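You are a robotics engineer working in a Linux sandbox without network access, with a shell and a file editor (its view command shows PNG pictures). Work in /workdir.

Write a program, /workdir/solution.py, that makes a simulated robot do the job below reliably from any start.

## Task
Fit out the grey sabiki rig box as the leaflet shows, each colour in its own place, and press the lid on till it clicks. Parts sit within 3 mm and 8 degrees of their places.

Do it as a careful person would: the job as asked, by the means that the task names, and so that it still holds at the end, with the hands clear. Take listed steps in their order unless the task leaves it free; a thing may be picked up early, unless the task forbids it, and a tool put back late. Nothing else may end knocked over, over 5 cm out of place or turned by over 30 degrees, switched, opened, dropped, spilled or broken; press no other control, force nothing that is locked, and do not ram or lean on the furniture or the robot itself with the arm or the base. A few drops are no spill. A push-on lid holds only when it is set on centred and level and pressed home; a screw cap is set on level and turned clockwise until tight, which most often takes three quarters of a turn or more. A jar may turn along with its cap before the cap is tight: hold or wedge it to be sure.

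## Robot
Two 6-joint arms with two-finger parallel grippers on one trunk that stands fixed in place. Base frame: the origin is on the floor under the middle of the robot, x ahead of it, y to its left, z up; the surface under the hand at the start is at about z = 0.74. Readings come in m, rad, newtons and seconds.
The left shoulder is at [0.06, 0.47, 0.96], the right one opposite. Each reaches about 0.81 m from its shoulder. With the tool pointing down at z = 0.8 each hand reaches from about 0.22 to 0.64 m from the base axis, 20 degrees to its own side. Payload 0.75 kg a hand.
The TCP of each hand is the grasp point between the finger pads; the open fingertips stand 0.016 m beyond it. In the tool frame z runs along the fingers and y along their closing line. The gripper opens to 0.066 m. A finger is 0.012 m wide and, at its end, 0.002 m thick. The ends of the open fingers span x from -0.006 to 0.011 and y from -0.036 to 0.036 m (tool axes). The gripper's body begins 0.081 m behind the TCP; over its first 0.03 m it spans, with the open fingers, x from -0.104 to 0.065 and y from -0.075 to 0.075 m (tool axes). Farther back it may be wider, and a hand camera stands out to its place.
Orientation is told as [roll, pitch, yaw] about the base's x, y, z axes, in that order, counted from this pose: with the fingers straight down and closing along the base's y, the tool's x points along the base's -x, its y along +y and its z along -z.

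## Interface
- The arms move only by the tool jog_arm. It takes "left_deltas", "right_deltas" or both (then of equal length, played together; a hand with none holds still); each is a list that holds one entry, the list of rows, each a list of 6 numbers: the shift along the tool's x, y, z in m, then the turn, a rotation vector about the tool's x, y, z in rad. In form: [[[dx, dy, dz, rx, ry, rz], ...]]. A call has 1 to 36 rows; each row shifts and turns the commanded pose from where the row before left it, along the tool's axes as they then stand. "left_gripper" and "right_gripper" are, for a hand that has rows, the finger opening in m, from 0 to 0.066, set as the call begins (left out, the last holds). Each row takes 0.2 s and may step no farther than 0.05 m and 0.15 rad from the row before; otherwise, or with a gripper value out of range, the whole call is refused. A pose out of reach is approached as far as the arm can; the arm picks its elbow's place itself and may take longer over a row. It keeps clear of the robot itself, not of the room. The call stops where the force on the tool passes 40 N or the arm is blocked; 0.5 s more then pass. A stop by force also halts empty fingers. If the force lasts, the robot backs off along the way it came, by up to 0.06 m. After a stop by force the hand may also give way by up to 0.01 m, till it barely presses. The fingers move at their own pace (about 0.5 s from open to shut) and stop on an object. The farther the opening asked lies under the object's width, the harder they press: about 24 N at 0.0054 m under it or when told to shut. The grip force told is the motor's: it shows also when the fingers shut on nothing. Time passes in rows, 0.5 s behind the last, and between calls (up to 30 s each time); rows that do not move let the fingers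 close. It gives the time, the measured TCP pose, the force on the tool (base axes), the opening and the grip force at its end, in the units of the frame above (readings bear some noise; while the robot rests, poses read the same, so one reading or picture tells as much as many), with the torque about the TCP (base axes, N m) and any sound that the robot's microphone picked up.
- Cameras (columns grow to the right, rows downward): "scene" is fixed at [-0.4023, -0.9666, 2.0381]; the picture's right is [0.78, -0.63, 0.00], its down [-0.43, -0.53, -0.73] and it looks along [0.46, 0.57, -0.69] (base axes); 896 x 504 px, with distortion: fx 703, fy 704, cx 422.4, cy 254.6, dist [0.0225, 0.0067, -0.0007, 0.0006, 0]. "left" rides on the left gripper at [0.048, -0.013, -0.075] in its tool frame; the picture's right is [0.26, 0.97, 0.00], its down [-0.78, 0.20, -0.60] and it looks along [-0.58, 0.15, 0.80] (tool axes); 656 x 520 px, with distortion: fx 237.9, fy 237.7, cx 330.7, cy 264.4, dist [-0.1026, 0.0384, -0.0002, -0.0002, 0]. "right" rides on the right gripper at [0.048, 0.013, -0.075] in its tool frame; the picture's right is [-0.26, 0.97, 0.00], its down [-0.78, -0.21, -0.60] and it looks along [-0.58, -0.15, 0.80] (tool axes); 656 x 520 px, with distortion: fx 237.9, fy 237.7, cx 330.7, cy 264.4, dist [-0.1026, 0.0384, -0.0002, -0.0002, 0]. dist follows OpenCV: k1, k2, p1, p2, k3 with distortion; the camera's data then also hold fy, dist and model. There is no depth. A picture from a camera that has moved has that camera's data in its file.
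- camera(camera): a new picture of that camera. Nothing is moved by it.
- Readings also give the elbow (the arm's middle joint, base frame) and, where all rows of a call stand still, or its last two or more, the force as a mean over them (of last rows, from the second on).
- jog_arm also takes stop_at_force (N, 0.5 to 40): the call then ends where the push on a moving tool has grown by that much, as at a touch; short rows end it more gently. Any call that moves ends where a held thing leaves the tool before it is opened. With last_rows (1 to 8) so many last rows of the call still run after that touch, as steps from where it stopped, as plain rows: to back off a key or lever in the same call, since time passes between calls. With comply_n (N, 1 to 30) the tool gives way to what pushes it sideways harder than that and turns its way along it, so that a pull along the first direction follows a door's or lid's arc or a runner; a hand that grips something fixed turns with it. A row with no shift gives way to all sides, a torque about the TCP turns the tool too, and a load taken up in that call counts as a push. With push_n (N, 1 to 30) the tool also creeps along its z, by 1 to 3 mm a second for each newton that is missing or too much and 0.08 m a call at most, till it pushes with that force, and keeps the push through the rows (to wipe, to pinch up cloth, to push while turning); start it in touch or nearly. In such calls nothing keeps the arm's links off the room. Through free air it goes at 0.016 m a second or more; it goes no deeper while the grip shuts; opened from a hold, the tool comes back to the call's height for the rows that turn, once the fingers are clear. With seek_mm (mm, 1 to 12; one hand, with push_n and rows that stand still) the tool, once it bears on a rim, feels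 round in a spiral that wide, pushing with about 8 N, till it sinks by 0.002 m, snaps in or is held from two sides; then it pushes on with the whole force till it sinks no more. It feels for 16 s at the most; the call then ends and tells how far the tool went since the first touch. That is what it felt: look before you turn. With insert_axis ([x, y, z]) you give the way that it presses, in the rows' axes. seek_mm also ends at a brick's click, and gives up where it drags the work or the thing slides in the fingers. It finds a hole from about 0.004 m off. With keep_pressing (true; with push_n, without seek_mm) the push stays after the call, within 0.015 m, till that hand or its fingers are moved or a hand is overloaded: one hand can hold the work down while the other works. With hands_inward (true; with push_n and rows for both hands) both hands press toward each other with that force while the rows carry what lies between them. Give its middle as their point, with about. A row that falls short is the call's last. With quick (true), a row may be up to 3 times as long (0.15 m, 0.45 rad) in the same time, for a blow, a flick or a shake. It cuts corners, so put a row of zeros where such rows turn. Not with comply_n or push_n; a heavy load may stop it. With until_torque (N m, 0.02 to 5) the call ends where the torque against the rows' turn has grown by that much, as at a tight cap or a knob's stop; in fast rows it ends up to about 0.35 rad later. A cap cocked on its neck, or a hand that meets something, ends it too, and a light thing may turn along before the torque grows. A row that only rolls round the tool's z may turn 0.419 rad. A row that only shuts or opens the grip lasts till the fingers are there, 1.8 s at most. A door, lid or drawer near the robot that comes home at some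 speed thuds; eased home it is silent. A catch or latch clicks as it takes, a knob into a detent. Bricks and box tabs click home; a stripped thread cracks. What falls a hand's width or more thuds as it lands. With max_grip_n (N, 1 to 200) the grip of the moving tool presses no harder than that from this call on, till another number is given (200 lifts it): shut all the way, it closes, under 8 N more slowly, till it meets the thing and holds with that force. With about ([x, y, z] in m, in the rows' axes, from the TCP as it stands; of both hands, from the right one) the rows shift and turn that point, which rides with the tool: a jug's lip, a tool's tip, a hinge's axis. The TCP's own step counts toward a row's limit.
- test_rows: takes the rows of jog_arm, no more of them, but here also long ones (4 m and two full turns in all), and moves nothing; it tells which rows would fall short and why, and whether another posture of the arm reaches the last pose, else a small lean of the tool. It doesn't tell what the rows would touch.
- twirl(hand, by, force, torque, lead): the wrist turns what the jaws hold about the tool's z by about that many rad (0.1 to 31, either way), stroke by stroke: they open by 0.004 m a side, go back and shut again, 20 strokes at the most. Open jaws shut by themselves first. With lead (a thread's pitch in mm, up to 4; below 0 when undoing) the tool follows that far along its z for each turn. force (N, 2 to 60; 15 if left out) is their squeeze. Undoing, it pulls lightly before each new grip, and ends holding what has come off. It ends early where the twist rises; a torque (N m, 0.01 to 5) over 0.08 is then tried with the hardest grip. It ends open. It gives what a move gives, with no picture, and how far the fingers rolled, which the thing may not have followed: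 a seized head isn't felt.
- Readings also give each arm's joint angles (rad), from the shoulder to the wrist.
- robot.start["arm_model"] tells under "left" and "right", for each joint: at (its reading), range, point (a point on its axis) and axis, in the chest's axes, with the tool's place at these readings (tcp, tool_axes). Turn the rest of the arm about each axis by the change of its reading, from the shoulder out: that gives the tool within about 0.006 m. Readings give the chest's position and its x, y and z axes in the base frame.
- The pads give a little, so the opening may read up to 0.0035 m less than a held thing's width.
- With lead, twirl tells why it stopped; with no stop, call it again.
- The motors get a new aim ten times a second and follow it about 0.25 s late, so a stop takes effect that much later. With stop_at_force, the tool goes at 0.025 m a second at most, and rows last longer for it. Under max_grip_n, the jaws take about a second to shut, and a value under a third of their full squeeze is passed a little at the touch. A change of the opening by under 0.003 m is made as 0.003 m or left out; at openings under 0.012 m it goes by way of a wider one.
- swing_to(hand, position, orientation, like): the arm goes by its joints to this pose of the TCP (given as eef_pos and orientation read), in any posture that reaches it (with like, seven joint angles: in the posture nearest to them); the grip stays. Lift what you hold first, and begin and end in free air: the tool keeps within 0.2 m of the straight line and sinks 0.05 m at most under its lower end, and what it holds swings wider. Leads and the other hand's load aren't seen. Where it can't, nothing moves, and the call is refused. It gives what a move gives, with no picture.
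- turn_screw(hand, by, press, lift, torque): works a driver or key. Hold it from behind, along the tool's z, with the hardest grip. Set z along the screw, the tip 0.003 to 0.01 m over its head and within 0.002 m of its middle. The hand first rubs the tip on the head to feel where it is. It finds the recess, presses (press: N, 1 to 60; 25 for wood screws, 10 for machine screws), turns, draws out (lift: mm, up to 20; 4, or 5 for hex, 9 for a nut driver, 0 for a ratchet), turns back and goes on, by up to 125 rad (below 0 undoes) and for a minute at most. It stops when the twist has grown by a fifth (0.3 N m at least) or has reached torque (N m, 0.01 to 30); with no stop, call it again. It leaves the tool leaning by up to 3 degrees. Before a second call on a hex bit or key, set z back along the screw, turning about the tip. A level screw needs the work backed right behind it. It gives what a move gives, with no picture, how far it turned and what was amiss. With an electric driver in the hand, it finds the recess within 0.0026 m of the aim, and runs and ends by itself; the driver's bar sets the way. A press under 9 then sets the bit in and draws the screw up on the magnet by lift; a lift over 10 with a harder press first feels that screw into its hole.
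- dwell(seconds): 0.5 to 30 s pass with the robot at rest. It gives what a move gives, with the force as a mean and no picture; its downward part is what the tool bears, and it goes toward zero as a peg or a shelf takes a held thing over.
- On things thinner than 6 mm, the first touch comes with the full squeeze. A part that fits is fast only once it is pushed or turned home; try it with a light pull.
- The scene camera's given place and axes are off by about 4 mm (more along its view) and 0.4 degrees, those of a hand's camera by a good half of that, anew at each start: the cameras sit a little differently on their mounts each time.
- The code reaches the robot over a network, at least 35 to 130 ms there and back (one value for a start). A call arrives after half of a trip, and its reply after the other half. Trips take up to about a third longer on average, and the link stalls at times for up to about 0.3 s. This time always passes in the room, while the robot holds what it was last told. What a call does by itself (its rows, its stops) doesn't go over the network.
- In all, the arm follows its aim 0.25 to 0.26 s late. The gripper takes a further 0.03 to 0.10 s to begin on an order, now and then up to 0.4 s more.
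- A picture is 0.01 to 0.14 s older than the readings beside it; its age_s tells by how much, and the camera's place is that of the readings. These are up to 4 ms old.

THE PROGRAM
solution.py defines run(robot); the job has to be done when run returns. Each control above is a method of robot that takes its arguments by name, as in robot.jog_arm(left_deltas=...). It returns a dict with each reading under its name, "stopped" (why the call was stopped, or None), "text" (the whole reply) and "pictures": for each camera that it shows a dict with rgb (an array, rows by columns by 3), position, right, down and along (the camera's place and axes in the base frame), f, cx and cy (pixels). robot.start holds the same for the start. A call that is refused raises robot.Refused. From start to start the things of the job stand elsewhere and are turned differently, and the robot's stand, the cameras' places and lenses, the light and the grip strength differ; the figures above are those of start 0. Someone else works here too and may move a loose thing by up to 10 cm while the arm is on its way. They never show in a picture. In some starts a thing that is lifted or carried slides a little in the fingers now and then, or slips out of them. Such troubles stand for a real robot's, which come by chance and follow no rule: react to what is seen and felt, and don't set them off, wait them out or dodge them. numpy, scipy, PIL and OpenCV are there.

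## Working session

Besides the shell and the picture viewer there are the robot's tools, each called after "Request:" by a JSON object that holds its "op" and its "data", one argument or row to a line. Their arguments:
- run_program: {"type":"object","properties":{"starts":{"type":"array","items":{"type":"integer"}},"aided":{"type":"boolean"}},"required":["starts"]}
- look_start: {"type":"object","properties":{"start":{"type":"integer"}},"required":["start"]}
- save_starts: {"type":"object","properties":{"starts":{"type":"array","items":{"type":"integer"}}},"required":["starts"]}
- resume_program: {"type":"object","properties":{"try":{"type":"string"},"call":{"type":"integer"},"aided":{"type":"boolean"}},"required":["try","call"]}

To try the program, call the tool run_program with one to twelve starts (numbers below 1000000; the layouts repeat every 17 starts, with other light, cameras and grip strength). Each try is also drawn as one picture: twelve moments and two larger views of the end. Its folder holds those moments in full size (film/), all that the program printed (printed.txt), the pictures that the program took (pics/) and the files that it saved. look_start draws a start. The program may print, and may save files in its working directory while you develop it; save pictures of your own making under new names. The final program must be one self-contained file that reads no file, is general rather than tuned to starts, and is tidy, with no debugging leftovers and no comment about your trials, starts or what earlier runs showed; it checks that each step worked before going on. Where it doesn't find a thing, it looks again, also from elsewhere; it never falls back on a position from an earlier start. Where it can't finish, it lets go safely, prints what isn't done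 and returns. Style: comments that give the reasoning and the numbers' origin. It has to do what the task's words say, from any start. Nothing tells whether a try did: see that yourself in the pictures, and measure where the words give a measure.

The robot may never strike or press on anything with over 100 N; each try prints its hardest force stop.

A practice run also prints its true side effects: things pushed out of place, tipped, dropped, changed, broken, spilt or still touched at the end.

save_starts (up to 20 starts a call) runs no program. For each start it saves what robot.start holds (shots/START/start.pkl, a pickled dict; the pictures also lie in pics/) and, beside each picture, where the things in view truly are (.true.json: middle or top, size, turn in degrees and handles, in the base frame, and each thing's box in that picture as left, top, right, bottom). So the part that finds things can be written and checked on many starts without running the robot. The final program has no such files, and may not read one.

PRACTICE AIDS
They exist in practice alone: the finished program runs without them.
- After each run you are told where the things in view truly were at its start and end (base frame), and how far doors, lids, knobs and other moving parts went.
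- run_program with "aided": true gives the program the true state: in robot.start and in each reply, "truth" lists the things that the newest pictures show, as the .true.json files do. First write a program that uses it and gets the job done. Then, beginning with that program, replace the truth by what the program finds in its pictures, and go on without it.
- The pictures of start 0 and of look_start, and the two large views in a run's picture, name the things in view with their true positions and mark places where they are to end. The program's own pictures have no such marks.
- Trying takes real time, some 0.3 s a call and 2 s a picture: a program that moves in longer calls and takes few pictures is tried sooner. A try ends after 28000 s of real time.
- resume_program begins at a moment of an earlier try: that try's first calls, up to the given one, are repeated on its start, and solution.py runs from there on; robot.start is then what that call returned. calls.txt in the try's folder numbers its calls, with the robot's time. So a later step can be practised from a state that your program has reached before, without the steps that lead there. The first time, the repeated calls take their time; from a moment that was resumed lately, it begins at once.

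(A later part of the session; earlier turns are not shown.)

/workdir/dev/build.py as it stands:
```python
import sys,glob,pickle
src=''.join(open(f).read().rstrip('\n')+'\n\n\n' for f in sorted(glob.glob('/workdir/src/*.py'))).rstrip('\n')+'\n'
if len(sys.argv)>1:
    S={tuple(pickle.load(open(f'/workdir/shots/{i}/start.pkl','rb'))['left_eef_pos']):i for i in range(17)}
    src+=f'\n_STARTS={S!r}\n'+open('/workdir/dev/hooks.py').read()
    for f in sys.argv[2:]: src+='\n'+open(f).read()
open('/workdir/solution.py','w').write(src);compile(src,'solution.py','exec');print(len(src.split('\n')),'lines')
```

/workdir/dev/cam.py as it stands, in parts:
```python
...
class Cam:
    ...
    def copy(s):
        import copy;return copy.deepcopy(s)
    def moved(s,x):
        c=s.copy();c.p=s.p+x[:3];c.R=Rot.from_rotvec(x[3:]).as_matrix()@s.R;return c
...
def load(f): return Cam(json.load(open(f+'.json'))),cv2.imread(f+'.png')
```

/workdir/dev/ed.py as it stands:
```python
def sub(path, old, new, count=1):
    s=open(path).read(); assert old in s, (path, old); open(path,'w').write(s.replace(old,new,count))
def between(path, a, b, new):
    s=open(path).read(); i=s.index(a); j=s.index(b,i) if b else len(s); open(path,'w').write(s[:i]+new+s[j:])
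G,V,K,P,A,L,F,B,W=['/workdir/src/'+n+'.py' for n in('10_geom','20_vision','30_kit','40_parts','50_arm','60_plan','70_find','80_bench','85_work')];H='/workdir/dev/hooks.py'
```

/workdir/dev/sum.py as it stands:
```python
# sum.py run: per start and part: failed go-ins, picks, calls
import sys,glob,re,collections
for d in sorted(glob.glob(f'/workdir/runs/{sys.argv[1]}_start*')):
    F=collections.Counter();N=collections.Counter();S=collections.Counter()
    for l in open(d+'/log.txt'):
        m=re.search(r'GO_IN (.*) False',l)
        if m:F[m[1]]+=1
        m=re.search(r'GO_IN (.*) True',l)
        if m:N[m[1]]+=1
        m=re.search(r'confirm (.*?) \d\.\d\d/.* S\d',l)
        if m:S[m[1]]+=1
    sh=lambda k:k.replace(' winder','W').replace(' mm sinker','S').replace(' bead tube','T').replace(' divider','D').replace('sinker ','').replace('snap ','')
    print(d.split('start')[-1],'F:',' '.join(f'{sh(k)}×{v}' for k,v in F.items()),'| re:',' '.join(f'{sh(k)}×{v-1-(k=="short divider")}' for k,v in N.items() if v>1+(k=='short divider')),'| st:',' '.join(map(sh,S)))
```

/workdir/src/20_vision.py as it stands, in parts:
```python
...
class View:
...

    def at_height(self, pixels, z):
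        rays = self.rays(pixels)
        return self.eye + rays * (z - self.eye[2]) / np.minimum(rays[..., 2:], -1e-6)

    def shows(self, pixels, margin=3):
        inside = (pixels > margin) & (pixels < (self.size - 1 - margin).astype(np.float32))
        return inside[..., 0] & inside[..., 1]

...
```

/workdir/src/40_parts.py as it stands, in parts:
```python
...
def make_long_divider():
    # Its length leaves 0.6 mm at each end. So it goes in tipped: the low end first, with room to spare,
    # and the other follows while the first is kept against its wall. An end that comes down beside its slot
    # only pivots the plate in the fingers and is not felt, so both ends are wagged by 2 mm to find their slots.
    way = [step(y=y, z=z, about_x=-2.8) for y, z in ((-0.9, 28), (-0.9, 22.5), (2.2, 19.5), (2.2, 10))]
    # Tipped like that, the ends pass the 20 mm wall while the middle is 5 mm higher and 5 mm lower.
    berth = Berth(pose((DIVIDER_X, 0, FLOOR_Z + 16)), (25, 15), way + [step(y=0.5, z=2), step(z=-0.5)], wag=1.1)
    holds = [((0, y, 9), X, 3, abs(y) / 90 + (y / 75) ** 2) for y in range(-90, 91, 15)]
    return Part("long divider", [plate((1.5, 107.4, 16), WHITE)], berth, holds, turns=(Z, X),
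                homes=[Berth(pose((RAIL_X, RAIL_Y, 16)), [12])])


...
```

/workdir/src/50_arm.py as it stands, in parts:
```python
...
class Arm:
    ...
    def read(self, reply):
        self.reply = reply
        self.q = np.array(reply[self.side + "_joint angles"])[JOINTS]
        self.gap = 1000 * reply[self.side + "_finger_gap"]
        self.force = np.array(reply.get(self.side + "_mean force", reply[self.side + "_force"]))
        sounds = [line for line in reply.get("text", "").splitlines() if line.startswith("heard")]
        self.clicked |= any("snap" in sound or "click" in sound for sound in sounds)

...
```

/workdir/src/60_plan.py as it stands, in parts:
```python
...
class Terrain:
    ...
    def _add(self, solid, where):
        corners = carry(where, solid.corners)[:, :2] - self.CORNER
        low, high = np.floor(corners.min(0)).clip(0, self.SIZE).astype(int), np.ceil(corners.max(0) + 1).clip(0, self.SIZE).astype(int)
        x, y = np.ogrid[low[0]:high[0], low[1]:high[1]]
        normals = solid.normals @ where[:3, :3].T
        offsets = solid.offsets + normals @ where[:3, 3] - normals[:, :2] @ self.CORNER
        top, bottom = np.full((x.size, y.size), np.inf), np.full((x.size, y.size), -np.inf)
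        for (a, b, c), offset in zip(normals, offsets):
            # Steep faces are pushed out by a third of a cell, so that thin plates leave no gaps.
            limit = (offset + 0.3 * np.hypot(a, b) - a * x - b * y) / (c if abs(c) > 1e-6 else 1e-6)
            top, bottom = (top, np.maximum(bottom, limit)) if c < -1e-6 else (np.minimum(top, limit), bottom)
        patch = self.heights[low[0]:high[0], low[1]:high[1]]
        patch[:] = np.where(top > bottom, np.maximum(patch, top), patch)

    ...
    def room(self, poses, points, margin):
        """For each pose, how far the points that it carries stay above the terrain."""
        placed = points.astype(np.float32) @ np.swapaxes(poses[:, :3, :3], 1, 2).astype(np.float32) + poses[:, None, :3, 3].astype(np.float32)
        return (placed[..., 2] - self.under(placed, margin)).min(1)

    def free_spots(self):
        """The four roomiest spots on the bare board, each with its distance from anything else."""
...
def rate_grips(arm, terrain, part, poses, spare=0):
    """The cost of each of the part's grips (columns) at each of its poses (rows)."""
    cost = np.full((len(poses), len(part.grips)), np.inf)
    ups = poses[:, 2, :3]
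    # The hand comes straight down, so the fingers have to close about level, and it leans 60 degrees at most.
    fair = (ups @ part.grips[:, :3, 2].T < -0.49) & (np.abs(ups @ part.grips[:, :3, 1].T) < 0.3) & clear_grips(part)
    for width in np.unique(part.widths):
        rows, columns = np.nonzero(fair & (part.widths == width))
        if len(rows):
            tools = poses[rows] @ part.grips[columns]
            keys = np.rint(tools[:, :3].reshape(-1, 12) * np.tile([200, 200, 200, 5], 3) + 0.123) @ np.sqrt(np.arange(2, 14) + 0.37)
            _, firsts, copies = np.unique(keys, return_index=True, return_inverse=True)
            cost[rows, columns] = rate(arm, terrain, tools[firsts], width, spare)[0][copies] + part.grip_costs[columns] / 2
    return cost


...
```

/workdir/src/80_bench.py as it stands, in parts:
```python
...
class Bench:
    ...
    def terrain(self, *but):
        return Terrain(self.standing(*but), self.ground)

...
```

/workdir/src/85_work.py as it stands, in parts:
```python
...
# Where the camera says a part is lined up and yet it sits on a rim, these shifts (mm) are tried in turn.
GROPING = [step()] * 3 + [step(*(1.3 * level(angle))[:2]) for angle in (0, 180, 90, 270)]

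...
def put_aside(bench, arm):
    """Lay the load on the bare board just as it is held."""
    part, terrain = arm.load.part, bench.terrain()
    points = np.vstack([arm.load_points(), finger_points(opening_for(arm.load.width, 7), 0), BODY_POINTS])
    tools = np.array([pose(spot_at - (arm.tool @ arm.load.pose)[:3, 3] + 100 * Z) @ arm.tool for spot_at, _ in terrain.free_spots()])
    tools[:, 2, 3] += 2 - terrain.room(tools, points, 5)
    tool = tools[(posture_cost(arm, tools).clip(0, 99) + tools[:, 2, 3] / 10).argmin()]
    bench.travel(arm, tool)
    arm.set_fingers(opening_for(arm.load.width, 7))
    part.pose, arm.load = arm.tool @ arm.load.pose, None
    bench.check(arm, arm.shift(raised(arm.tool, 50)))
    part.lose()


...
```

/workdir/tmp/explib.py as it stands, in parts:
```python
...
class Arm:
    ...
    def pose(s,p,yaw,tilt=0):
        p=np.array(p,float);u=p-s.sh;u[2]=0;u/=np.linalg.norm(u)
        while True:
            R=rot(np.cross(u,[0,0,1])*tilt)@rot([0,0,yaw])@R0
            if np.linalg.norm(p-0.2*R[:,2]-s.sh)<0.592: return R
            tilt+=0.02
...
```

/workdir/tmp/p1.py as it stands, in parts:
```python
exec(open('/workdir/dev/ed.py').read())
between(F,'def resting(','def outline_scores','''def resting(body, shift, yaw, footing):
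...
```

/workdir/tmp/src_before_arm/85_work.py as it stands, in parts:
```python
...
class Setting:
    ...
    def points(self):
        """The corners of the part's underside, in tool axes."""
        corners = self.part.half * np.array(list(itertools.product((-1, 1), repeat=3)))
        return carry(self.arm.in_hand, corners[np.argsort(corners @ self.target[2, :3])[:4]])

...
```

```bash
cd /workdir; python3 - <<'E'
exec(open('dev/ed.py').read())
between(V,"    def at_height(self, pixels, z):","    def shows(self","")
sub(L,"""        low, high = np.floor(corners.min(0)).clip(0, self.SIZE).astype(int), np.ceil(corners.max(0) + 1).clip(0, self.SIZE).astype(int)
""","""        low, high = np.array([np.floor(corners.min(0)), np.ceil(corners.max(0) + 1)]).clip(0, self.SIZE).astype(int)
""")
sub(L,"""        placed = points.astype(np.float32) @ np.swapaxes(poses[:, :3, :3], 1, 2).astype(np.float32) + poses[:, None, :3, 3].astype(np.float32)
""","""        poses = poses.astype(np.float32)
        placed = points.astype(np.float32) @ np.swapaxes(poses[:, :3, :3], 1, 2) + poses[:, None, :3, 3]
""")
sub(L,"""            keys = np.rint(tools[:, :3].reshape(-1, 12) * np.tile([200, 200, 200, 5], 3) + 0.123) @ np.sqrt(np.arange(2, 14) + 0.37)
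            _, firsts, copies = np.unique(keys, return_index=True, return_inverse=True)
""","""            # Twins give the same tool poses many times over; a hash of the rounded pose lets each be rated once.
            rounded = np.rint(tools[:, :3].reshape(-1, 12) * np.tile([200, 200, 200, 5], 3) + 0.123)
            _, firsts, copies = np.unique(rounded @ np.sqrt(np.arange(2, 14) + 0.37), return_index=True, return_inverse=True)
""")
sub(W,"""    tools = np.array([pose(spot_at - (arm.tool @ arm.load.pose)[:3, 3] + 100 * Z) @ arm.tool for spot_at, _ in terrain.free_spots()])
""","""    here = (arm.tool @ arm.load.pose)[:3, 3]
    tools = np.array([pose(spot_at - here + 100 * Z) @ arm.tool for spot_at, _ in terrain.free_spots()])
""")
sub(W,"for angle in (0, 180, 90, 270)]","for angle in (180, 90, 270, 0)]")
sub(P,"""    # only pivots the plate in the fingers and is not felt, so both ends are wagged by 2 mm to find their slots.
""","""    # only pivots the plate in the fingers and is not felt, so both ends are wagged by 2 mm to find their slots.
    # Wagging frees the joints' friction and lets the hand sink by 3 mm, so the lean toward the wall starts that early.
""")
sub(G,"import copy\n",'''"""Fits out the sabiki rig box as its leaflet shows, and presses the lid on.

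The arms' readings are degrees off, so every picture of a hand's camera is placed by the edges of the board and the
box in it, and each arm's calibration learns from that. Each part is then found, taken, seen in the fingers, set
into its place and seen to sit there, in the leaflet's order. A step that fails is looked into and tried anew.
"""
import copy
''')
E
python3 dev/build.py dev && timeout 550 python3 dev/fake.py 5 | tail -3; grep -c Traceback tmp/fake/log.txt
```

```text
2499 lines
Not done: the lid's click
0
```

```bash
cd /workdir; python3 - <<'E'
exec(open('dev/ed.py').read())
sub(P,"    # Wagging frees the joints' friction and lets the hand sink by 3 mm, so the lean toward the wall starts that early.\n","    # The wagging hand sinks some 3 mm below its command, so the shift toward the wall starts that much higher.\n")
E
python3 dev/build.py dev; rm -rf tmp/src_027; cp -r src tmp/src_027
```

```text
2499 lines
```

Request:
{"op": "run_program", "data": {
  "starts": [186,187,188,189,190,191,192,193,194,195,196,197]
}}

```text
start 186: the program ran to its end; ended at 931 s after 395 calls; force stops 0; side effects: none; picture: runs/027_start186/film.png
truly, at the start (base frame, m): sinker rack middle [0.34, 0.085, 0.773], turned -90.0 degrees; thinnest pencil sinker middle [0.325, 0.24, 0.783], turned -90.0 degrees; thin pencil sinker middle [0.325, 0.32, 0.783], turned -90.0 degrees; thick pencil sinker middle [0.325, 0.2, 0.783], turned -90.0 degrees; thickest pencil sinker middle [0.325, 0.28, 0.783], turned -90.0 degrees; long divider middle [0.56, -0.24, 0.774], turned -90.0 degrees; short divider middle [0.34, -0.01, 0.775], turned -90.0 degrees; short divider middle [0.34, -0.055, 0.775], turned -90.0 degrees; green bead tube middle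 [0.615, -0.144, 0.751], turned 100.0 degrees; pink bead tube middle [0.358, -0.108, 0.781], turned 129.0 degrees; snap carton middle [0.356, -0.222, 0.782], turned -123.0 degrees; red rig winder middle [0.465, 0.229, 0.784], turned 0.0 degrees; orange rig winder middle [0.465, 0.331, 0.784], turned 0.0 degrees; yellow rig winder middle [0.465, 0.161, 0.784], turned 0.0 degrees; green rig winder middle [0.465, 0.297, 0.784], turned 0.0 degrees; teal rig winder middle [0.465, 0.365, 0.784], turned 0.0 degrees
truly, at the end (base frame, m): sinker rack middle [0.448, 0.068, 0.777], turned -90.0 degrees; thinnest pencil sinker middle [0.448, 0.103, 0.792], turned -90.0 degrees; thin pencil sinker middle [0.448, 0.081, 0.792], turned -17.0 degrees; thick pencil sinker middle [0.448, 0.059, 0.792], turned -90.0 degrees; thickest pencil sinker middle [0.447, 0.037, 0.792], turned -90.0 degrees; long divider middle [0.469, 0.011, 0.778], turned -90.0 degrees; short divider middle [0.448, 0.016, 0.779], turned -90.0 degrees; short divider middle [0.448, -0.061, 0.779], turned -90.0 degrees; green bead tube middle [0.448, -0.005, 0.785], turned 111.0 degrees; pink bead tube middle [0.448, -0.039, 0.785], turned 145.0 degrees; snap carton middle [0.448, -0.08, 0.786], turned -90.0 degrees; red rig winder middle [0.498, 0.1, 0.789], turned -179.0 degrees; orange rig winder middle [0.498, 0.07, 0.789], turned -179.0 degrees; yellow rig winder middle [0.498, 0.04, 0.789], turned 0.0 degrees; green rig winder middle [0.497, 0.01, 0.789], turned 0.0 degrees; teal rig winder middle [0.499, -0.02, 0.789], turned 0.0 degrees
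12 mm sinker: it slipped out of the fingers
green bead tube: it does not go in as it is held
The box is fitted out and shut.

start 187: the program ran to its end; ended at 838 s after 360 calls; force stops 0; side effects: none; picture: runs/027_start187/film.png
truly, at the start (base frame, m): sinker rack middle [0.323, 0.031, 0.773], turned 87.0 degrees; thinnest pencil sinker middle [0.325, 0.19, 0.783], turned -90.0 degrees; thin pencil sinker middle [0.325, 0.27, 0.783], turned -90.0 degrees; thick pencil sinker middle [0.325, 0.15, 0.783], turned -90.0 degrees; thickest pencil sinker middle [0.325, 0.23, 0.783], turned -90.0 degrees; long divider middle [0.56, -0.29, 0.774], turned -90.0 degrees; short divider middle [0.34, -0.06, 0.775], turned -90.0 degrees; short divider middle [0.34, -0.105, 0.775], turned -90.0 degrees; green bead tube middle [0.562, -0.157, 0.781], turned 79.0 degrees; pink bead tube middle [0.343, -0.268, 0.781], turned -171.0 degrees; snap carton middle [0.64, -0.294, 0.754], turned 102.0 degrees; red rig winder middle [0.465, 0.179, 0.784], turned 0.0 degrees; orange rig winder middle [0.465, 0.281, 0.784], turned 0.0 degrees; yellow rig winder middle [0.465, 0.111, 0.784], turned 0.0 degrees; green rig winder middle [0.465, 0.247, 0.784], turned 0.0 degrees; teal rig winder middle [0.465, 0.315, 0.784], turned 0.0 degrees
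truly, at the end (base frame, m): sinker rack middle [0.449, 0.018, 0.777], turned -89.0 degrees; thinnest pencil sinker middle [0.449, 0.053, 0.792], turned -95.0 degrees; thin pencil sinker middle [0.448, 0.031, 0.792], turned -90.0 degrees; thick pencil sinker middle [0.449, 0.009, 0.792], turned -88.0 degrees; thickest pencil sinker middle [0.449, -0.013, 0.792], turned -87.0 degrees; long divider middle [0.469, -0.04, 0.778], turned -90.0 degrees; short divider middle [0.449, -0.034, 0.779], turned -90.0 degrees; short divider middle [0.449, -0.111, 0.779], turned -90.0 degrees; green bead tube middle [0.449, -0.056, 0.785], turned 96.0 degrees; pink bead tube middle [0.449, -0.089, 0.785], turned -139.0 degrees; snap carton middle [0.45, -0.129, 0.786], turned 90.0 degrees; red rig winder middle [0.5, 0.05, 0.789], turned -179.0 degrees; orange rig winder middle [0.501, 0.02, 0.789], turned -178.0 degrees; yellow rig winder middle [0.499, -0.01, 0.789], turned 0.0 degrees; green rig winder middle [0.501, -0.039, 0.789], turned 0.0 degrees; teal rig winder middle [0.499, -0.07, 0.789], turned 0.0 degrees
The box is fitted out and shut.

start 188: the program ran to its end; ended at 660 s after 295 calls; force stops 0; side effects: none; picture: runs/027_start188/film.png
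truly, at the start (base frame, m): sinker rack middle [0.34, 0.135, 0.773], turned -90.0 degrees; thinnest pencil sinker middle [0.325, 0.29, 0.783], turned -90.0 degrees; thin pencil sinker middle [0.325, 0.37, 0.783], turned -90.0 degrees; thick pencil sinker middle [0.325, 0.25, 0.783], turned -90.0 degrees; thickest pencil sinker middle [0.325, 0.33, 0.783], turned -90.0 degrees; long divider middle [0.56, -0.19, 0.774], turned -90.0 degrees; short divider middle [0.34, 0.04, 0.775], turned -90.0 degrees; short divider middle [0.34, -0.005, 0.775], turned -90.0 degrees; green bead tube middle [0.318, -0.162, 0.781], turned -38.0 degrees; pink bead tube middle [0.372, -0.164, 0.781], turned -87.0 degrees; snap carton middle [0.567, -0.044, 0.782], turned -113.0 degrees; red rig winder middle [0.465, 0.279, 0.784], turned 0.0 degrees; orange rig winder middle [0.465, 0.381, 0.784], turned 0.0 degrees; yellow rig winder middle [0.465, 0.211, 0.784], turned 0.0 degrees; green rig winder middle [0.465, 0.347, 0.784], turned 0.0 degrees; teal rig winder middle [0.465, 0.415, 0.784], turned 0.0 degrees
truly, at the end (base frame, m): sinker rack middle [0.448, 0.118, 0.777], turned -89.0 degrees; thinnest pencil sinker middle [0.447, 0.153, 0.792], turned -90.0 degrees; thin pencil sinker middle [0.447, 0.131, 0.792], turned -91.0 degrees; thick pencil sinker middle [0.448, 0.109, 0.792], turned -91.0 degrees; thickest pencil sinker middle [0.448, 0.087, 0.792], turned -89.0 degrees; long divider middle [0.468, 0.061, 0.778], turned -90.0 degrees; short divider middle [0.448, 0.066, 0.779], turned -90.0 degrees; short divider middle [0.448, -0.01, 0.779], turned -90.0 degrees; green bead tube middle [0.448, 0.045, 0.785], turned 168.0 degrees; pink bead tube middle [0.448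, 0.011, 0.785], turned 149.0 degrees; snap carton middle [0.448, -0.03, 0.786], turned -90.0 degrees; red rig winder middle [0.497, 0.151, 0.789], turned 0.0 degrees; orange rig winder middle [0.499, 0.121, 0.789], turned 180.0 degrees; yellow rig winder middle [0.497, 0.091, 0.789], turned 0.0 degrees; green rig winder middle [0.498, 0.06, 0.789], turned -180.0 degrees; teal rig winder middle [0.498, 0.031, 0.789], turned 180.0 degrees
The box is fitted out and shut.

start 189: the program ran to its end; ended at 763 s after 329 calls; force stops 0; side effects: none; picture: runs/027_start189/film.png
truly, at the start (base frame, m): sinker rack middle [0.328, 0.04, 0.773], turned -24.0 degrees; thinnest pencil sinker middle [0.325, 0.24, 0.783], turned -90.0 degrees; thin pencil sinker middle [0.325, 0.32, 0.783], turned -90.0 degrees; thick pencil sinker middle [0.325, 0.2, 0.783], turned -90.0 degrees; thickest pencil sinker middle [0.325, 0.28, 0.783], turned -90.0 degrees; long divider middle [0.56, -0.24, 0.774], turned -90.0 degrees; short divider middle [0.34, -0.01, 0.775], turned -90.0 degrees; short divider middle [0.34, -0.055, 0.775], turned -90.0 degrees; green bead tube middle [0.32, -0.171, 0.781], turned 0.0 degrees; pink bead tube middle [0.573, 0.06, 0.781], turned 85.0 degrees; snap carton middle [0.368, -0.157, 0.782], turned 12.0 degrees; red rig winder middle [0.465, 0.229, 0.784], turned 0.0 degrees; orange rig winder middle [0.465, 0.331, 0.784], turned 0.0 degrees; yellow rig winder middle [0.465, 0.161, 0.784], turned 0.0 degrees; green rig winder middle [0.465, 0.297, 0.784], turned 0.0 degrees; teal rig winder middle [0.465, 0.365, 0.784], turned 0.0 degrees
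truly, at the end (base frame, m): sinker rack middle [0.448, 0.069, 0.777], turned -90.0 degrees; thinnest pencil sinker middle [0.448, 0.103, 0.792], turned -89.0 degrees; thin pencil sinker middle [0.448, 0.081, 0.792], turned -89.0 degrees; thick pencil sinker middle [0.448, 0.059, 0.792], turned -91.0 degrees; thickest pencil sinker middle [0.448, 0.037, 0.792], turned -90.0 degrees; long divider middle [0.469, 0.011, 0.778], turned -90.0 degrees; short divider middle [0.448, 0.016, 0.779], turned -90.0 degrees; short divider middle [0.449, -0.06, 0.779], turned -90.0 degrees; green bead tube middle [0.448, -0.005, 0.785], turned -150.0 degrees; pink bead tube middle [0.449, -0.039, 0.785], turned 57.0 degrees; snap carton middle [0.448, -0.08, 0.786], turned 90.0 degrees; red rig winder middle [0.499, 0.101, 0.789], turned -2.0 degrees; orange rig winder middle [0.5, 0.07, 0.789], turned -2.0 degrees; yellow rig winder middle [0.5, 0.041, 0.789], turned -2.0 degrees; green rig winder middle [0.501, 0.01, 0.789], turned -180.0 degrees; teal rig winder middle [0.502, -0.019, 0.789], turned -1.0 degrees
The box is fitted out and shut.

start 190: the program ran to its end; ended at 844 s after 354 calls; force stops 0; side effects: none; picture: runs/027_start190/film.png
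truly, at the start (base frame, m): sinker rack middle [0.318, 0.052, 0.773], turned 171.0 degrees; thinnest pencil sinker middle [0.325, 0.24, 0.783], turned -90.0 degrees; thin pencil sinker middle [0.325, 0.32, 0.783], turned -90.0 degrees; thick pencil sinker middle [0.325, 0.2, 0.783], turned -90.0 degrees; thickest pencil sinker middle [0.325, 0.28, 0.783], turned -90.0 degrees; long divider middle [0.56, -0.24, 0.774], turned -90.0 degrees; short divider middle [0.34, -0.01, 0.775], turned -90.0 degrees; short divider middle [0.34, -0.055, 0.775], turned -90.0 degrees; green bead tube middle [0.615, -0.215, 0.751], turned 71.0 degrees; pink bead tube middle [0.388, -0.086, 0.781], turned 53.0 degrees; snap carton middle [0.33, -0.114, 0.782], turned -69.0 degrees; red rig winder middle [0.465, 0.229, 0.784], turned 0.0 degrees; orange rig winder middle [0.465, 0.331, 0.784], turned 0.0 degrees; yellow rig winder middle [0.465, 0.161, 0.784], turned 0.0 degrees; green rig winder middle [0.465, 0.297, 0.784], turned 0.0 degrees; teal rig winder middle [0.465, 0.365, 0.784], turned 0.0 degrees
truly, at the end (base frame, m): sinker rack middle [0.448, 0.068, 0.777], turned -90.0 degrees; thinnest pencil sinker middle [0.448, 0.102, 0.792], turned -90.0 degrees; thin pencil sinker middle [0.448, 0.08, 0.792], turned -91.0 degrees; thick pencil sinker middle [0.448, 0.059, 0.792], turned -89.0 degrees; thickest pencil sinker middle [0.448, 0.037, 0.792], turned -90.0 degrees; long divider middle [0.468, 0.01, 0.778], turned -90.0 degrees; short divider middle [0.448, 0.015, 0.779], turned -90.0 degrees; short divider middle [0.448, -0.061, 0.779], turned -90.0 degrees; green bead tube middle [0.448, -0.006, 0.785], turned 130.0 degrees; pink bead tube middle [0.448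, -0.039, 0.785], turned 69.0 degrees; snap carton middle [0.447, -0.08, 0.786], turned -90.0 degrees; red rig winder middle [0.498, 0.1, 0.788], turned -1.0 degrees; orange rig winder middle [0.498, 0.07, 0.789], turned 180.0 degrees; yellow rig winder middle [0.5, 0.04, 0.789], turned -180.0 degrees; green rig winder middle [0.501, 0.01, 0.789], turned -180.0 degrees; teal rig winder middle [0.499, -0.02, 0.789], turned 0.0 degrees
green bead tube: it does not go in as it is held
The box is fitted out and shut.

start 191: the program ran to its end; ended at 774 s after 334 calls; force stops 0; side effects: none; picture: runs/027_start191/film.png
truly, at the start (base frame, m): sinker rack middle [0.327, 0.063, 0.773], turned -177.0 degrees; thinnest pencil sinker middle [0.325, 0.24, 0.783], turned -90.0 degrees; thin pencil sinker middle [0.325, 0.32, 0.783], turned -90.0 degrees; thick pencil sinker middle [0.325, 0.2, 0.783], turned -90.0 degrees; thickest pencil sinker middle [0.325, 0.28, 0.783], turned -90.0 degrees; long divider middle [0.56, -0.24, 0.774], turned -90.0 degrees; short divider middle [0.34, -0.01, 0.775], turned -90.0 degrees; short divider middle [0.34, -0.055, 0.775], turned -90.0 degrees; green bead tube middle [0.611, -0.258, 0.763], turned -140.0 degrees; pink bead tube middle [0.61, -0.077, 0.751], turned -72.0 degrees; snap carton middle [0.316, -0.241, 0.782], turned -24.0 degrees; red rig winder middle [0.465, 0.229, 0.784], turned 0.0 degrees; orange rig winder middle [0.465, 0.331, 0.784], turned 0.0 degrees; yellow rig winder middle [0.465, 0.161, 0.784], turned 0.0 degrees; green rig winder middle [0.465, 0.297, 0.784], turned 0.0 degrees; teal rig winder middle [0.465, 0.365, 0.784], turned 0.0 degrees
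truly, at the end (base frame, m): sinker rack middle [0.447, 0.069, 0.777], turned -90.0 degrees; thinnest pencil sinker middle [0.447, 0.103, 0.792], turned -90.0 degrees; thin pencil sinker middle [0.447, 0.081, 0.792], turned -92.0 degrees; thick pencil sinker middle [0.447, 0.059, 0.792], turned -88.0 degrees; thickest pencil sinker middle [0.447, 0.037, 0.792], turned -89.0 degrees; long divider middle [0.468, 0.011, 0.778], turned -90.0 degrees; short divider middle [0.448, 0.016, 0.779], turned -90.0 degrees; short divider middle [0.448, -0.06, 0.779], turned -90.0 degrees; green bead tube middle [0.448, -0.005, 0.785], turned -93.0 degrees; pink bead tube middle [0.447, -0.038, 0.785], turned -41.0 degrees; snap carton middle [0.447, -0.08, 0.786], turned -90.0 degrees; red rig winder middle [0.499, 0.101, 0.789], turned -178.0 degrees; orange rig winder middle [0.498, 0.071, 0.789], turned -179.0 degrees; yellow rig winder middle [0.499, 0.041, 0.788], turned -2.0 degrees; green rig winder middle [0.499, 0.011, 0.789], turned -179.0 degrees; teal rig winder middle [0.499, -0.019, 0.789], turned -1.0 degrees
The box is fitted out and shut.

start 192: the program ran to its end; ended at 857 s after 365 calls; force stops 0; side effects: none; picture: runs/027_start192/film.png
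truly, at the start (base frame, m): sinker rack middle [0.34, 0.085, 0.773], turned -90.0 degrees; thinnest pencil sinker middle [0.325, 0.24, 0.783], turned -90.0 degrees; thin pencil sinker middle [0.325, 0.32, 0.783], turned -90.0 degrees; thick pencil sinker middle [0.325, 0.2, 0.783], turned -90.0 degrees; thickest pencil sinker middle [0.325, 0.28, 0.783], turned -90.0 degrees; long divider middle [0.56, -0.24, 0.774], turned -90.0 degrees; short divider middle [0.34, -0.01, 0.775], turned -90.0 degrees; short divider middle [0.34, -0.055, 0.775], turned -90.0 degrees; green bead tube middle [0.58, -0.009, 0.781], turned -176.0 degrees; pink bead tube middle [0.392, -0.046, 0.781], turned -4.0 degrees; snap carton middle [0.353, -0.179, 0.782], turned -116.0 degrees; red rig winder middle [0.465, 0.229, 0.784], turned 0.0 degrees; orange rig winder middle [0.465, 0.331, 0.784], turned 0.0 degrees; yellow rig winder middle [0.465, 0.161, 0.784], turned 0.0 degrees; green rig winder middle [0.465, 0.297, 0.784], turned 0.0 degrees; teal rig winder middle [0.465, 0.365, 0.784], turned 0.0 degrees
truly, at the end (base frame, m): sinker rack middle [0.448, 0.069, 0.777], turned -90.0 degrees; thinnest pencil sinker middle [0.448, 0.104, 0.792], turned -91.0 degrees; thin pencil sinker middle [0.448, 0.082, 0.792], turned -90.0 degrees; thick pencil sinker middle [0.447, 0.06, 0.792], turned -90.0 degrees; thickest pencil sinker middle [0.447, 0.038, 0.792], turned -91.0 degrees; long divider middle [0.468, 0.012, 0.778], turned -90.0 degrees; short divider middle [0.448, 0.017, 0.779], turned -90.0 degrees; short divider middle [0.448, -0.06, 0.779], turned -90.0 degrees; green bead tube middle [0.448, -0.005, 0.785], turned 133.0 degrees; pink bead tube middle [0.448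, -0.038, 0.785], turned 25.0 degrees; snap carton middle [0.447, -0.079, 0.786], turned -90.0 degrees; red rig winder middle [0.498, 0.101, 0.789], turned 0.0 degrees; orange rig winder middle [0.499, 0.071, 0.789], turned -2.0 degrees; yellow rig winder middle [0.501, 0.041, 0.789], turned -4.0 degrees; green rig winder middle [0.501, 0.011, 0.789], turned -2.0 degrees; teal rig winder middle [0.497, -0.018, 0.789], turned 0.0 degrees
The box is fitted out and shut.

start 193: the program ran to its end; ended at 774 s after 337 calls; force stops 0; side effects: none; picture: runs/027_start193/film.png
truly, at the start (base frame, m): sinker rack middle [0.351, 0.075, 0.773], turned -95.0 degrees; thinnest pencil sinker middle [0.325, 0.24, 0.783], turned -90.0 degrees; thin pencil sinker middle [0.325, 0.32, 0.783], turned -90.0 degrees; thick pencil sinker middle [0.325, 0.2, 0.783], turned -90.0 degrees; thickest pencil sinker middle [0.325, 0.28, 0.783], turned -90.0 degrees; long divider middle [0.56, -0.24, 0.774], turned -90.0 degrees; short divider middle [0.34, -0.01, 0.775], turned -90.0 degrees; short divider middle [0.34, -0.055, 0.775], turned -90.0 degrees; green bead tube middle [0.606, -0.225, 0.763], turned 88.0 degrees; pink bead tube middle [0.358, -0.081, 0.781], turned 178.0 degrees; snap carton middle [0.368, -0.203, 0.782], turned -64.0 degrees; red rig winder middle [0.465, 0.229, 0.784], turned 0.0 degrees; orange rig winder middle [0.465, 0.331, 0.784], turned 0.0 degrees; yellow rig winder middle [0.465, 0.161, 0.784], turned 0.0 degrees; green rig winder middle [0.465, 0.297, 0.784], turned 0.0 degrees; teal rig winder middle [0.465, 0.365, 0.784], turned 0.0 degrees
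truly, at the end (base frame, m): sinker rack middle [0.447, 0.069, 0.777], turned -90.0 degrees; thinnest pencil sinker middle [0.447, 0.104, 0.792], turned -91.0 degrees; thin pencil sinker middle [0.447, 0.082, 0.792], turned -91.0 degrees; thick pencil sinker middle [0.447, 0.059, 0.792], turned -91.0 degrees; thickest pencil sinker middle [0.448, 0.037, 0.792], turned -84.0 degrees; long divider middle [0.468, 0.01, 0.778], turned -90.0 degrees; short divider middle [0.447, 0.016, 0.779], turned -90.0 degrees; short divider middle [0.447, -0.06, 0.779], turned -90.0 degrees; green bead tube middle [0.448, -0.005, 0.785], turned 117.0 degrees; pink bead tube middle [0.448, -0.038, 0.785], turned 178.0 degrees; snap carton middle [0.448, -0.079, 0.786], turned -89.0 degrees; red rig winder middle [0.497, 0.101, 0.789], turned -180.0 degrees; orange rig winder middle [0.498, 0.071, 0.789], turned -180.0 degrees; yellow rig winder middle [0.5, 0.04, 0.789], turned -180.0 degrees; green rig winder middle [0.498, 0.01, 0.789], turned -180.0 degrees; teal rig winder middle [0.5, -0.019, 0.789], turned 0.0 degrees
16 mm sinker: it slipped out of the fingers
The box is fitted out and shut.

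start 194: the program ran to its end; ended at 844 s after 355 calls; force stops 0; side effects: none; picture: runs/027_start194/film.png
truly, at the start (base frame, m): sinker rack middle [0.388, 0.02, 0.773], turned 92.0 degrees; thinnest pencil sinker middle [0.325, 0.24, 0.783], turned -90.0 degrees; thin pencil sinker middle [0.325, 0.32, 0.783], turned -90.0 degrees; thick pencil sinker middle [0.325, 0.2, 0.783], turned -90.0 degrees; thickest pencil sinker middle [0.325, 0.28, 0.783], turned -90.0 degrees; long divider middle [0.56, -0.24, 0.774], turned -90.0 degrees; short divider middle [0.34, -0.01, 0.775], turned -90.0 degrees; short divider middle [0.34, -0.055, 0.775], turned -90.0 degrees; green bead tube middle [0.317, -0.097, 0.781], turned -87.0 degrees; pink bead tube middle [0.357, -0.115, 0.781], turned -143.0 degrees; snap carton middle [0.351, -0.248, 0.782], turned -155.0 degrees; red rig winder middle [0.465, 0.229, 0.784], turned 0.0 degrees; orange rig winder middle [0.465, 0.331, 0.784], turned 0.0 degrees; yellow rig winder middle [0.465, 0.161, 0.784], turned 0.0 degrees; green rig winder middle [0.465, 0.297, 0.784], turned 0.0 degrees; teal rig winder middle [0.465, 0.365, 0.784], turned 0.0 degrees
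truly, at the end (base frame, m): sinker rack middle [0.448, 0.069, 0.777], turned -90.0 degrees; thinnest pencil sinker middle [0.448, 0.104, 0.792], turned -100.0 degrees; thin pencil sinker middle [0.448, 0.081, 0.792], turned -91.0 degrees; thick pencil sinker middle [0.448, 0.059, 0.792], turned -89.0 degrees; thickest pencil sinker middle [0.448, 0.037, 0.792], turned -90.0 degrees; long divider middle [0.469, 0.011, 0.778], turned -90.0 degrees; short divider middle [0.448, 0.016, 0.779], turned -90.0 degrees; short divider middle [0.449, -0.06, 0.779], turned -90.0 degrees; green bead tube middle [0.449, -0.005, 0.785], turned 109.0 degrees; pink bead tube middle [0.449, -0.038, 0.785], turned -129.0 degrees; snap carton middle [0.448, -0.08, 0.786], turned -90.0 degrees; red rig winder middle [0.5, 0.101, 0.789], turned -1.0 degrees; orange rig winder middle [0.498, 0.071, 0.788], turned -1.0 degrees; yellow rig winder middle [0.501, 0.041, 0.789], turned 0.0 degrees; green rig winder middle [0.498, 0.011, 0.789], turned 0.0 degrees; teal rig winder middle [0.501, -0.019, 0.789], turned 0.0 degrees
The box is fitted out and shut.

start 195: the program ran to its end; ended at 729 s after 315 calls; force stops 0; side effects: none; picture: runs/027_start195/film.png
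truly, at the start (base frame, m): sinker rack middle [0.34, 0.135, 0.773], turned -90.0 degrees; thinnest pencil sinker middle [0.325, 0.29, 0.783], turned -90.0 degrees; thin pencil sinker middle [0.325, 0.37, 0.783], turned -90.0 degrees; thick pencil sinker middle [0.325, 0.25, 0.783], turned -90.0 degrees; thickest pencil sinker middle [0.325, 0.33, 0.783], turned -90.0 degrees; long divider middle [0.56, -0.19, 0.774], turned -90.0 degrees; short divider middle [0.34, 0.04, 0.775], turned -90.0 degrees; short divider middle [0.34, -0.005, 0.775], turned -90.0 degrees; green bead tube middle [0.324, -0.128, 0.781], turned 10.0 degrees; pink bead tube middle [0.564, 0.101, 0.781], turned 34.0 degrees; snap carton middle [0.331, -0.083, 0.782], turned -105.0 degrees; red rig winder middle [0.465, 0.279, 0.784], turned 0.0 degrees; orange rig winder middle [0.465, 0.381, 0.784], turned 0.0 degrees; yellow rig winder middle [0.465, 0.211, 0.784], turned 0.0 degrees; green rig winder middle [0.465, 0.347, 0.784], turned 0.0 degrees; teal rig winder middle [0.465, 0.415, 0.784], turned 0.0 degrees
truly, at the end (base frame, m): sinker rack middle [0.448, 0.119, 0.777], turned -90.0 degrees; thinnest pencil sinker middle [0.448, 0.154, 0.792], turned -89.0 degrees; thin pencil sinker middle [0.448, 0.132, 0.792], turned -90.0 degrees; thick pencil sinker middle [0.448, 0.11, 0.792], turned -89.0 degrees; thickest pencil sinker middle [0.448, 0.088, 0.792], turned -89.0 degrees; long divider middle [0.468, 0.061, 0.778], turned -90.0 degrees; short divider middle [0.447, 0.067, 0.779], turned -90.0 degrees; short divider middle [0.447, -0.01, 0.779], turned -90.0 degrees; green bead tube middle [0.447, 0.045, 0.785], turned -47.0 degrees; pink bead tube middle [0.447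, 0.012, 0.785], turned 15.0 degrees; snap carton middle [0.447, -0.029, 0.786], turned 90.0 degrees; red rig winder middle [0.499, 0.151, 0.789], turned -180.0 degrees; orange rig winder middle [0.499, 0.121, 0.789], turned 180.0 degrees; yellow rig winder middle [0.498, 0.091, 0.789], turned 180.0 degrees; green rig winder middle [0.497, 0.061, 0.789], turned -180.0 degrees; teal rig winder middle [0.499, 0.031, 0.789], turned -180.0 degrees
green bead tube: it slipped out of the fingers
The box is fitted out and shut.

start 196: the program ran to its end; ended at 884 s after 372 calls; force stops 0; side effects: none; picture: runs/027_start196/film.png
truly, at the start (base frame, m): sinker rack middle [0.38, 0.062, 0.773], turned -78.0 degrees; thinnest pencil sinker middle [0.325, 0.24, 0.783], turned -90.0 degrees; thin pencil sinker middle [0.325, 0.32, 0.783], turned -90.0 degrees; thick pencil sinker middle [0.325, 0.2, 0.783], turned -90.0 degrees; thickest pencil sinker middle [0.325, 0.28, 0.783], turned -90.0 degrees; long divider middle [0.56, -0.24, 0.774], turned -90.0 degrees; short divider middle [0.34, -0.01, 0.775], turned -90.0 degrees; short divider middle [0.34, -0.055, 0.775], turned -90.0 degrees; green bead tube middle [0.35, -0.153, 0.781], turned 69.0 degrees; pink bead tube middle [0.376, -0.22, 0.781], turned 177.0 degrees; snap carton middle [0.385, -0.03, 0.782], turned -2.0 degrees; red rig winder middle [0.465, 0.229, 0.784], turned 0.0 degrees; orange rig winder middle [0.465, 0.331, 0.784], turned 0.0 degrees; yellow rig winder middle [0.465, 0.161, 0.784], turned 0.0 degrees; green rig winder middle [0.465, 0.297, 0.784], turned 0.0 degrees; teal rig winder middle [0.465, 0.365, 0.784], turned 0.0 degrees
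truly, at the end (base frame, m): sinker rack middle [0.447, 0.069, 0.777], turned -90.0 degrees; thinnest pencil sinker middle [0.447, 0.103, 0.792], turned -92.0 degrees; thin pencil sinker middle [0.447, 0.082, 0.792], turned -91.0 degrees; thick pencil sinker middle [0.447, 0.06, 0.792], turned -88.0 degrees; thickest pencil sinker middle [0.447, 0.038, 0.792], turned -89.0 degrees; long divider middle [0.468, 0.011, 0.778], turned -90.0 degrees; short divider middle [0.447, 0.016, 0.779], turned -90.0 degrees; short divider middle [0.447, -0.06, 0.779], turned -90.0 degrees; green bead tube middle [0.448, -0.005, 0.785], turned -80.0 degrees; pink bead tube middle [0.447, -0.038, 0.785], turned -153.0 degrees; snap carton middle [0.448, -0.079, 0.786], turned -90.0 degrees; red rig winder middle [0.498, 0.101, 0.789], turned -2.0 degrees; orange rig winder middle [0.498, 0.071, 0.789], turned -2.0 degrees; yellow rig winder middle [0.498, 0.041, 0.789], turned -2.0 degrees; green rig winder middle [0.499, 0.011, 0.789], turned -1.0 degrees; teal rig winder middle [0.501, -0.019, 0.789], turned 0.0 degrees
The box is fitted out and shut.

start 197: the program ran to its end; ended at 649 s after 283 calls; force stops 0; side effects: none; picture: runs/027_start197/film.png
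truly, at the start (base frame, m): sinker rack middle [0.322, 0.134, 0.773], turned 46.0 degrees; thinnest pencil sinker middle [0.325, 0.29, 0.783], turned -90.0 degrees; thin pencil sinker middle [0.325, 0.37, 0.783], turned -90.0 degrees; thick pencil sinker middle [0.325, 0.25, 0.783], turned -90.0 degrees; thickest pencil sinker middle [0.325, 0.33, 0.783], turned -90.0 degrees; long divider middle [0.56, -0.19, 0.774], turned -90.0 degrees; short divider middle [0.34, 0.04, 0.775], turned -90.0 degrees; short divider middle [0.34, -0.005, 0.775], turned -90.0 degrees; green bead tube middle [0.602, -0.208, 0.763], turned 2.0 degrees; pink bead tube middle [0.395, 0.009, 0.781], turned 103.0 degrees; snap carton middle [0.343, -0.116, 0.782], turned 159.0 degrees; red rig winder middle [0.465, 0.279, 0.784], turned 0.0 degrees; orange rig winder middle [0.465, 0.381, 0.784], turned 0.0 degrees; yellow rig winder middle [0.465, 0.211, 0.784], turned 0.0 degrees; green rig winder middle [0.465, 0.347, 0.784], turned 0.0 degrees; teal rig winder middle [0.465, 0.415, 0.784], turned 0.0 degrees
truly, at the end (base frame, m): sinker rack middle [0.448, 0.118, 0.777], turned -90.0 degrees; thinnest pencil sinker middle [0.447, 0.152, 0.792], turned -90.0 degrees; thin pencil sinker middle [0.447, 0.13, 0.792], turned -90.0 degrees; thick pencil sinker middle [0.447, 0.108, 0.792], turned -90.0 degrees; thickest pencil sinker middle [0.447, 0.086, 0.792], turned -90.0 degrees; long divider middle [0.469, 0.06, 0.778], turned -90.0 degrees; short divider middle [0.448, 0.066, 0.779], turned -90.0 degrees; short divider middle [0.448, -0.011, 0.779], turned -90.0 degrees; green bead tube middle [0.449, 0.044, 0.785], turned -13.0 degrees; pink bead tube middle [0.449,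 0.01, 0.785], turned 115.0 degrees; snap carton middle [0.448, -0.03, 0.786], turned 90.0 degrees; red rig winder middle [0.499, 0.149, 0.789], turned -179.0 degrees; orange rig winder middle [0.498, 0.12, 0.789], turned -179.0 degrees; yellow rig winder middle [0.498, 0.09, 0.789], turned -180.0 degrees; green rig winder middle [0.498, 0.06, 0.789], turned -180.0 degrees; teal rig winder middle [0.498, 0.03, 0.789], turned -180.0 degrees
The box is fitted out and shut.
```

```bash
cd /workdir; python3 dev/sum.py 027; grep -c Traceback runs/027_*/log.txt | grep -v ":0"; for s in 186 190; do grep -n "green bead" runs/027_start$s/log.txt | cut -c1-170 | sed -E 's/  */ /g' | head -30; echo; done
```

```text
186 F: lid×1 | re: shortD×1 purpleW×1 blueW×1 | st: longD carton tealW
187 F:  | re: carton×1 purpleW×1 blueW×1 tealW×1 | st: 10S greenT
188 F:  | re:  | st: 12S 10S
189 F:  | re: purpleW×1 | st: carton
190 F:  | re: greenT×1 purpleW×1 blueW×1 | st: shortD
191 F:  | re: shortD×1 pinkT×1 purpleW×1 | st: 
192 F: longD×1 greenT×1 | re: shortD×1 purpleW×1 | st: 10S
193 F:  | re: purpleW×1 | st: shortD carton
194 F:  | re: purpleW×1 blueW×1 | st: shortD
195 F:  | re:  | st: shortD
196 F: longD×1 | re: shortD×1 purpleW×1 blueW×1 | st: pinkT
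197 F:  | re:  | st: shortD
23: 17 30.6 search green bead tube 1.07 [ 135.7 -154.9 -6.6] z[1. 0. 0.] x[-0. 1. -0.] (0.3, 0.1)
24: 17 30.6 search green bead tube 1.07 [ 135.9 -155.2 -6.6] z[1. 0.1 0. ] x[-0.1 1. 0. ] (0.3, 0.1)
28: 19 37.8 search green bead tube 1.40 [ 134.8 -153.8 -6.6] z[0.98 0.18 0. ] x[-0.18 0.98 -0. ] (0.3, 0.1)
379: 200 443.3 pick green bead tube ('right', 548, 21.0, 0)
383: 202 449.2 see green bead tube True 0.54/150 0.54/150 moved (-0.4 -0.9 0.0 | -0.0 0.0 -0.3) at [ 134.4 -154.7 -6.6] (0.3, 0.1)
384: 202 449.2 search again green bead tube 1.45 [ 134.4 -154.7 -6.6] z[ 0.98 0.17 -0. ] x[-0.17 0.98 -0. ] (0.3, 0.1)
388: 205 455.2 see green bead tube True 0.37/143 moved (0.3 -1.4 0.0 | -0.0 -0.1 -1.0) at [ 134.7 -156.1 -6.6] (1, 0.1)
390: 205 455.2 PRINT green bead tube: it does not go in as it is held
406: 215 483.3 search green bead tube 1.26 [-122.8 71.6 11.4] z[0.98 0.18 0. ] x[-0.18 0.98 -0. ] (0.3, 0.1)
407: 215 483.3 search green bead tube 1.28 [-123.2 71.6 11.4] z[0.99 0.17 0. ] x[-0.17 0.99 -0. ] (0.3, 0.1)
408: 215 483.3 search green bead tube 1.35 [-122.2 71.5 11.3] z[ 0.99 0.17 -0. ] x[-0.17 0.99 -0. ] (0.3, 0.1)
409: 215 483.3 examine green bead tube 0.42/1.35 [-122.7 71.5 11.3] z[0.99 0.17 0. ] x[-0.17 0.99 -0. ] (0.3, 0.1) hunch [-122.2 71.5 11.3] z[ 0.99 0.17 -
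410: 215 483.3 pick green bead tube ('left', 83, 22.2, 0)
414: 218 496.8 see green bead tube True 0.60/143 0.60/143 moved (0.1 -0.2 -0.1 | -0.1 0.4 0.2) at [-122.7 71.3 11.2] (0.3, 0.1)
418: 221 502.6 see green bead tube False 0.94/8 moved (0.0 0.0 0.0 | 0.0 0.0 0.0) at [-122.7 71.3 11.2] (0.3, 0.1)
428: 225 514.3 GO_IN green bead tube True height 0 final
432: 228 517.6 confirm green bead tube 0.78/88 0.78/88 0.51/109 0.49/108 0.80/92 moved (-0.7 0.9 -0.0 | 2.3 2.5 0.3) (2, 0.15)
433: 228 517.6 == FIT green bead tube True (-0.7 0.9 -0.0 | 2.3 2.5 0.3)

26: 19 36.7 search green bead tube 1.30 [ 134.8 -225.4 -6.6] z[-0.95 0.3 -0. ] x[-0.3 -0.95 -0. ] (0.3, 0.1)
310: 160 353.4 pick green bead tube ('right', 172, 21.0, 0)
314: 162 361.5 see green bead tube True 0.71/110 0.71/110 moved (0.6 -0.4 -0.0 | -0.0 -0.1 -1.2) at [ 135.3 -225.7 -6.6] (0.3, 0.1)
315: 162 361.5 search again green bead tube 1.73 [ 135.3 -225.7 -6.6] z[ 0.95 -0.32 0. ] x[ 0.32 0.95 -0. ] (0.3, 0.1)
316: 162 361.5 pick green bead tube ('right', 549, 21.0, 0)
320: 164 366.4 see green bead tube True 0.76/109 moved (0.1 0.0 0.0 | -0.0 -0.0 0.0) at [ 135.4 -225.7 -6.6] (0.3, 0.1)
324: 167 371.9 see green bead tube True 0.64/86 moved (-0.2 -1.9 -0.0 | -0.7 -1.0 -0.7) at [ 135.1 -227.7 -6.6] (1, 0.1)
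326: 167 371.9 PRINT green bead tube: it does not go in as it is held
340: 176 396.9 search green bead tube 1.20 [-137.9 -138.9 11.3] z[-0.93 0.36 0. ] x[-0.36 -0.93 0. ] (0.3, 0.1)
341: 176 396.9 search green bead tube 1.33 [-138.3 -139.3 11.3] z[ 0.95 -0.32 -0.01] x[0.32 0.95 0. ] (0.3, 0.1)
342: 176 396.9 examine green bead tube 0.41/1.29 [-138.5 -139.1 11.3] z[ 0.94 -0.33 -0.01] x[0.33 0.94 0. ] (0.3, 0.1) hunch [-138.3 -139.3 11.3] z[ 0.95 -0.32 -
343: 176 396.9 pick green bead tube ('right', 72, 22.2, 0)
347: 178 404.2 see green bead tube True 0.35/140 0.35/140 moved (-0.4 -0.4 0.0 | -0.1 -0.2 -0.1) at [-138.9 -139.5 11.3] (0.3, 0.1)
351: 181 409.6 see green bead tube True 0.41/120 moved (-0.3 0.0 -0.1 | -0.2 -0.2 -1.1) at [-139.2 -139.4 11.2] (1, 0.1)
359: 184 419.4 GO_IN green bead tube True height 0 relay
362: 186 423.3 pick green bead tube ('right', 83, 22.2, 0)
366: 189 432.5 see green bead tube True 0.59/151 0.59/151 moved (-0.3 -0.0 -0.1 | -0.3 0.0 0.1) at [-136.3 -135. 11.3] (0.3, 0.1)
370: 192 437.7 see green bead tube True 0.64/78 moved (-0.7 0.2 0.0 | 0.9 -0.0 -1.2) at [-137. -134.9 11.3] (1, 0.1)
380: 197 453.6 GO_IN green bead tube True height 0 final
384: 200 456.9 confirm green bead tube 0.75/91 0.75/91 0.58/90 0.41/108 0.75/91 moved (-0.7 -0.1 0.0 | 0.8 3.1 0.1) (2, 0.15)
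385: 200 456.9 == FIT green bead tube True (-0.7 -0.1 0.0 | 0.8 3.1 0.1)
```

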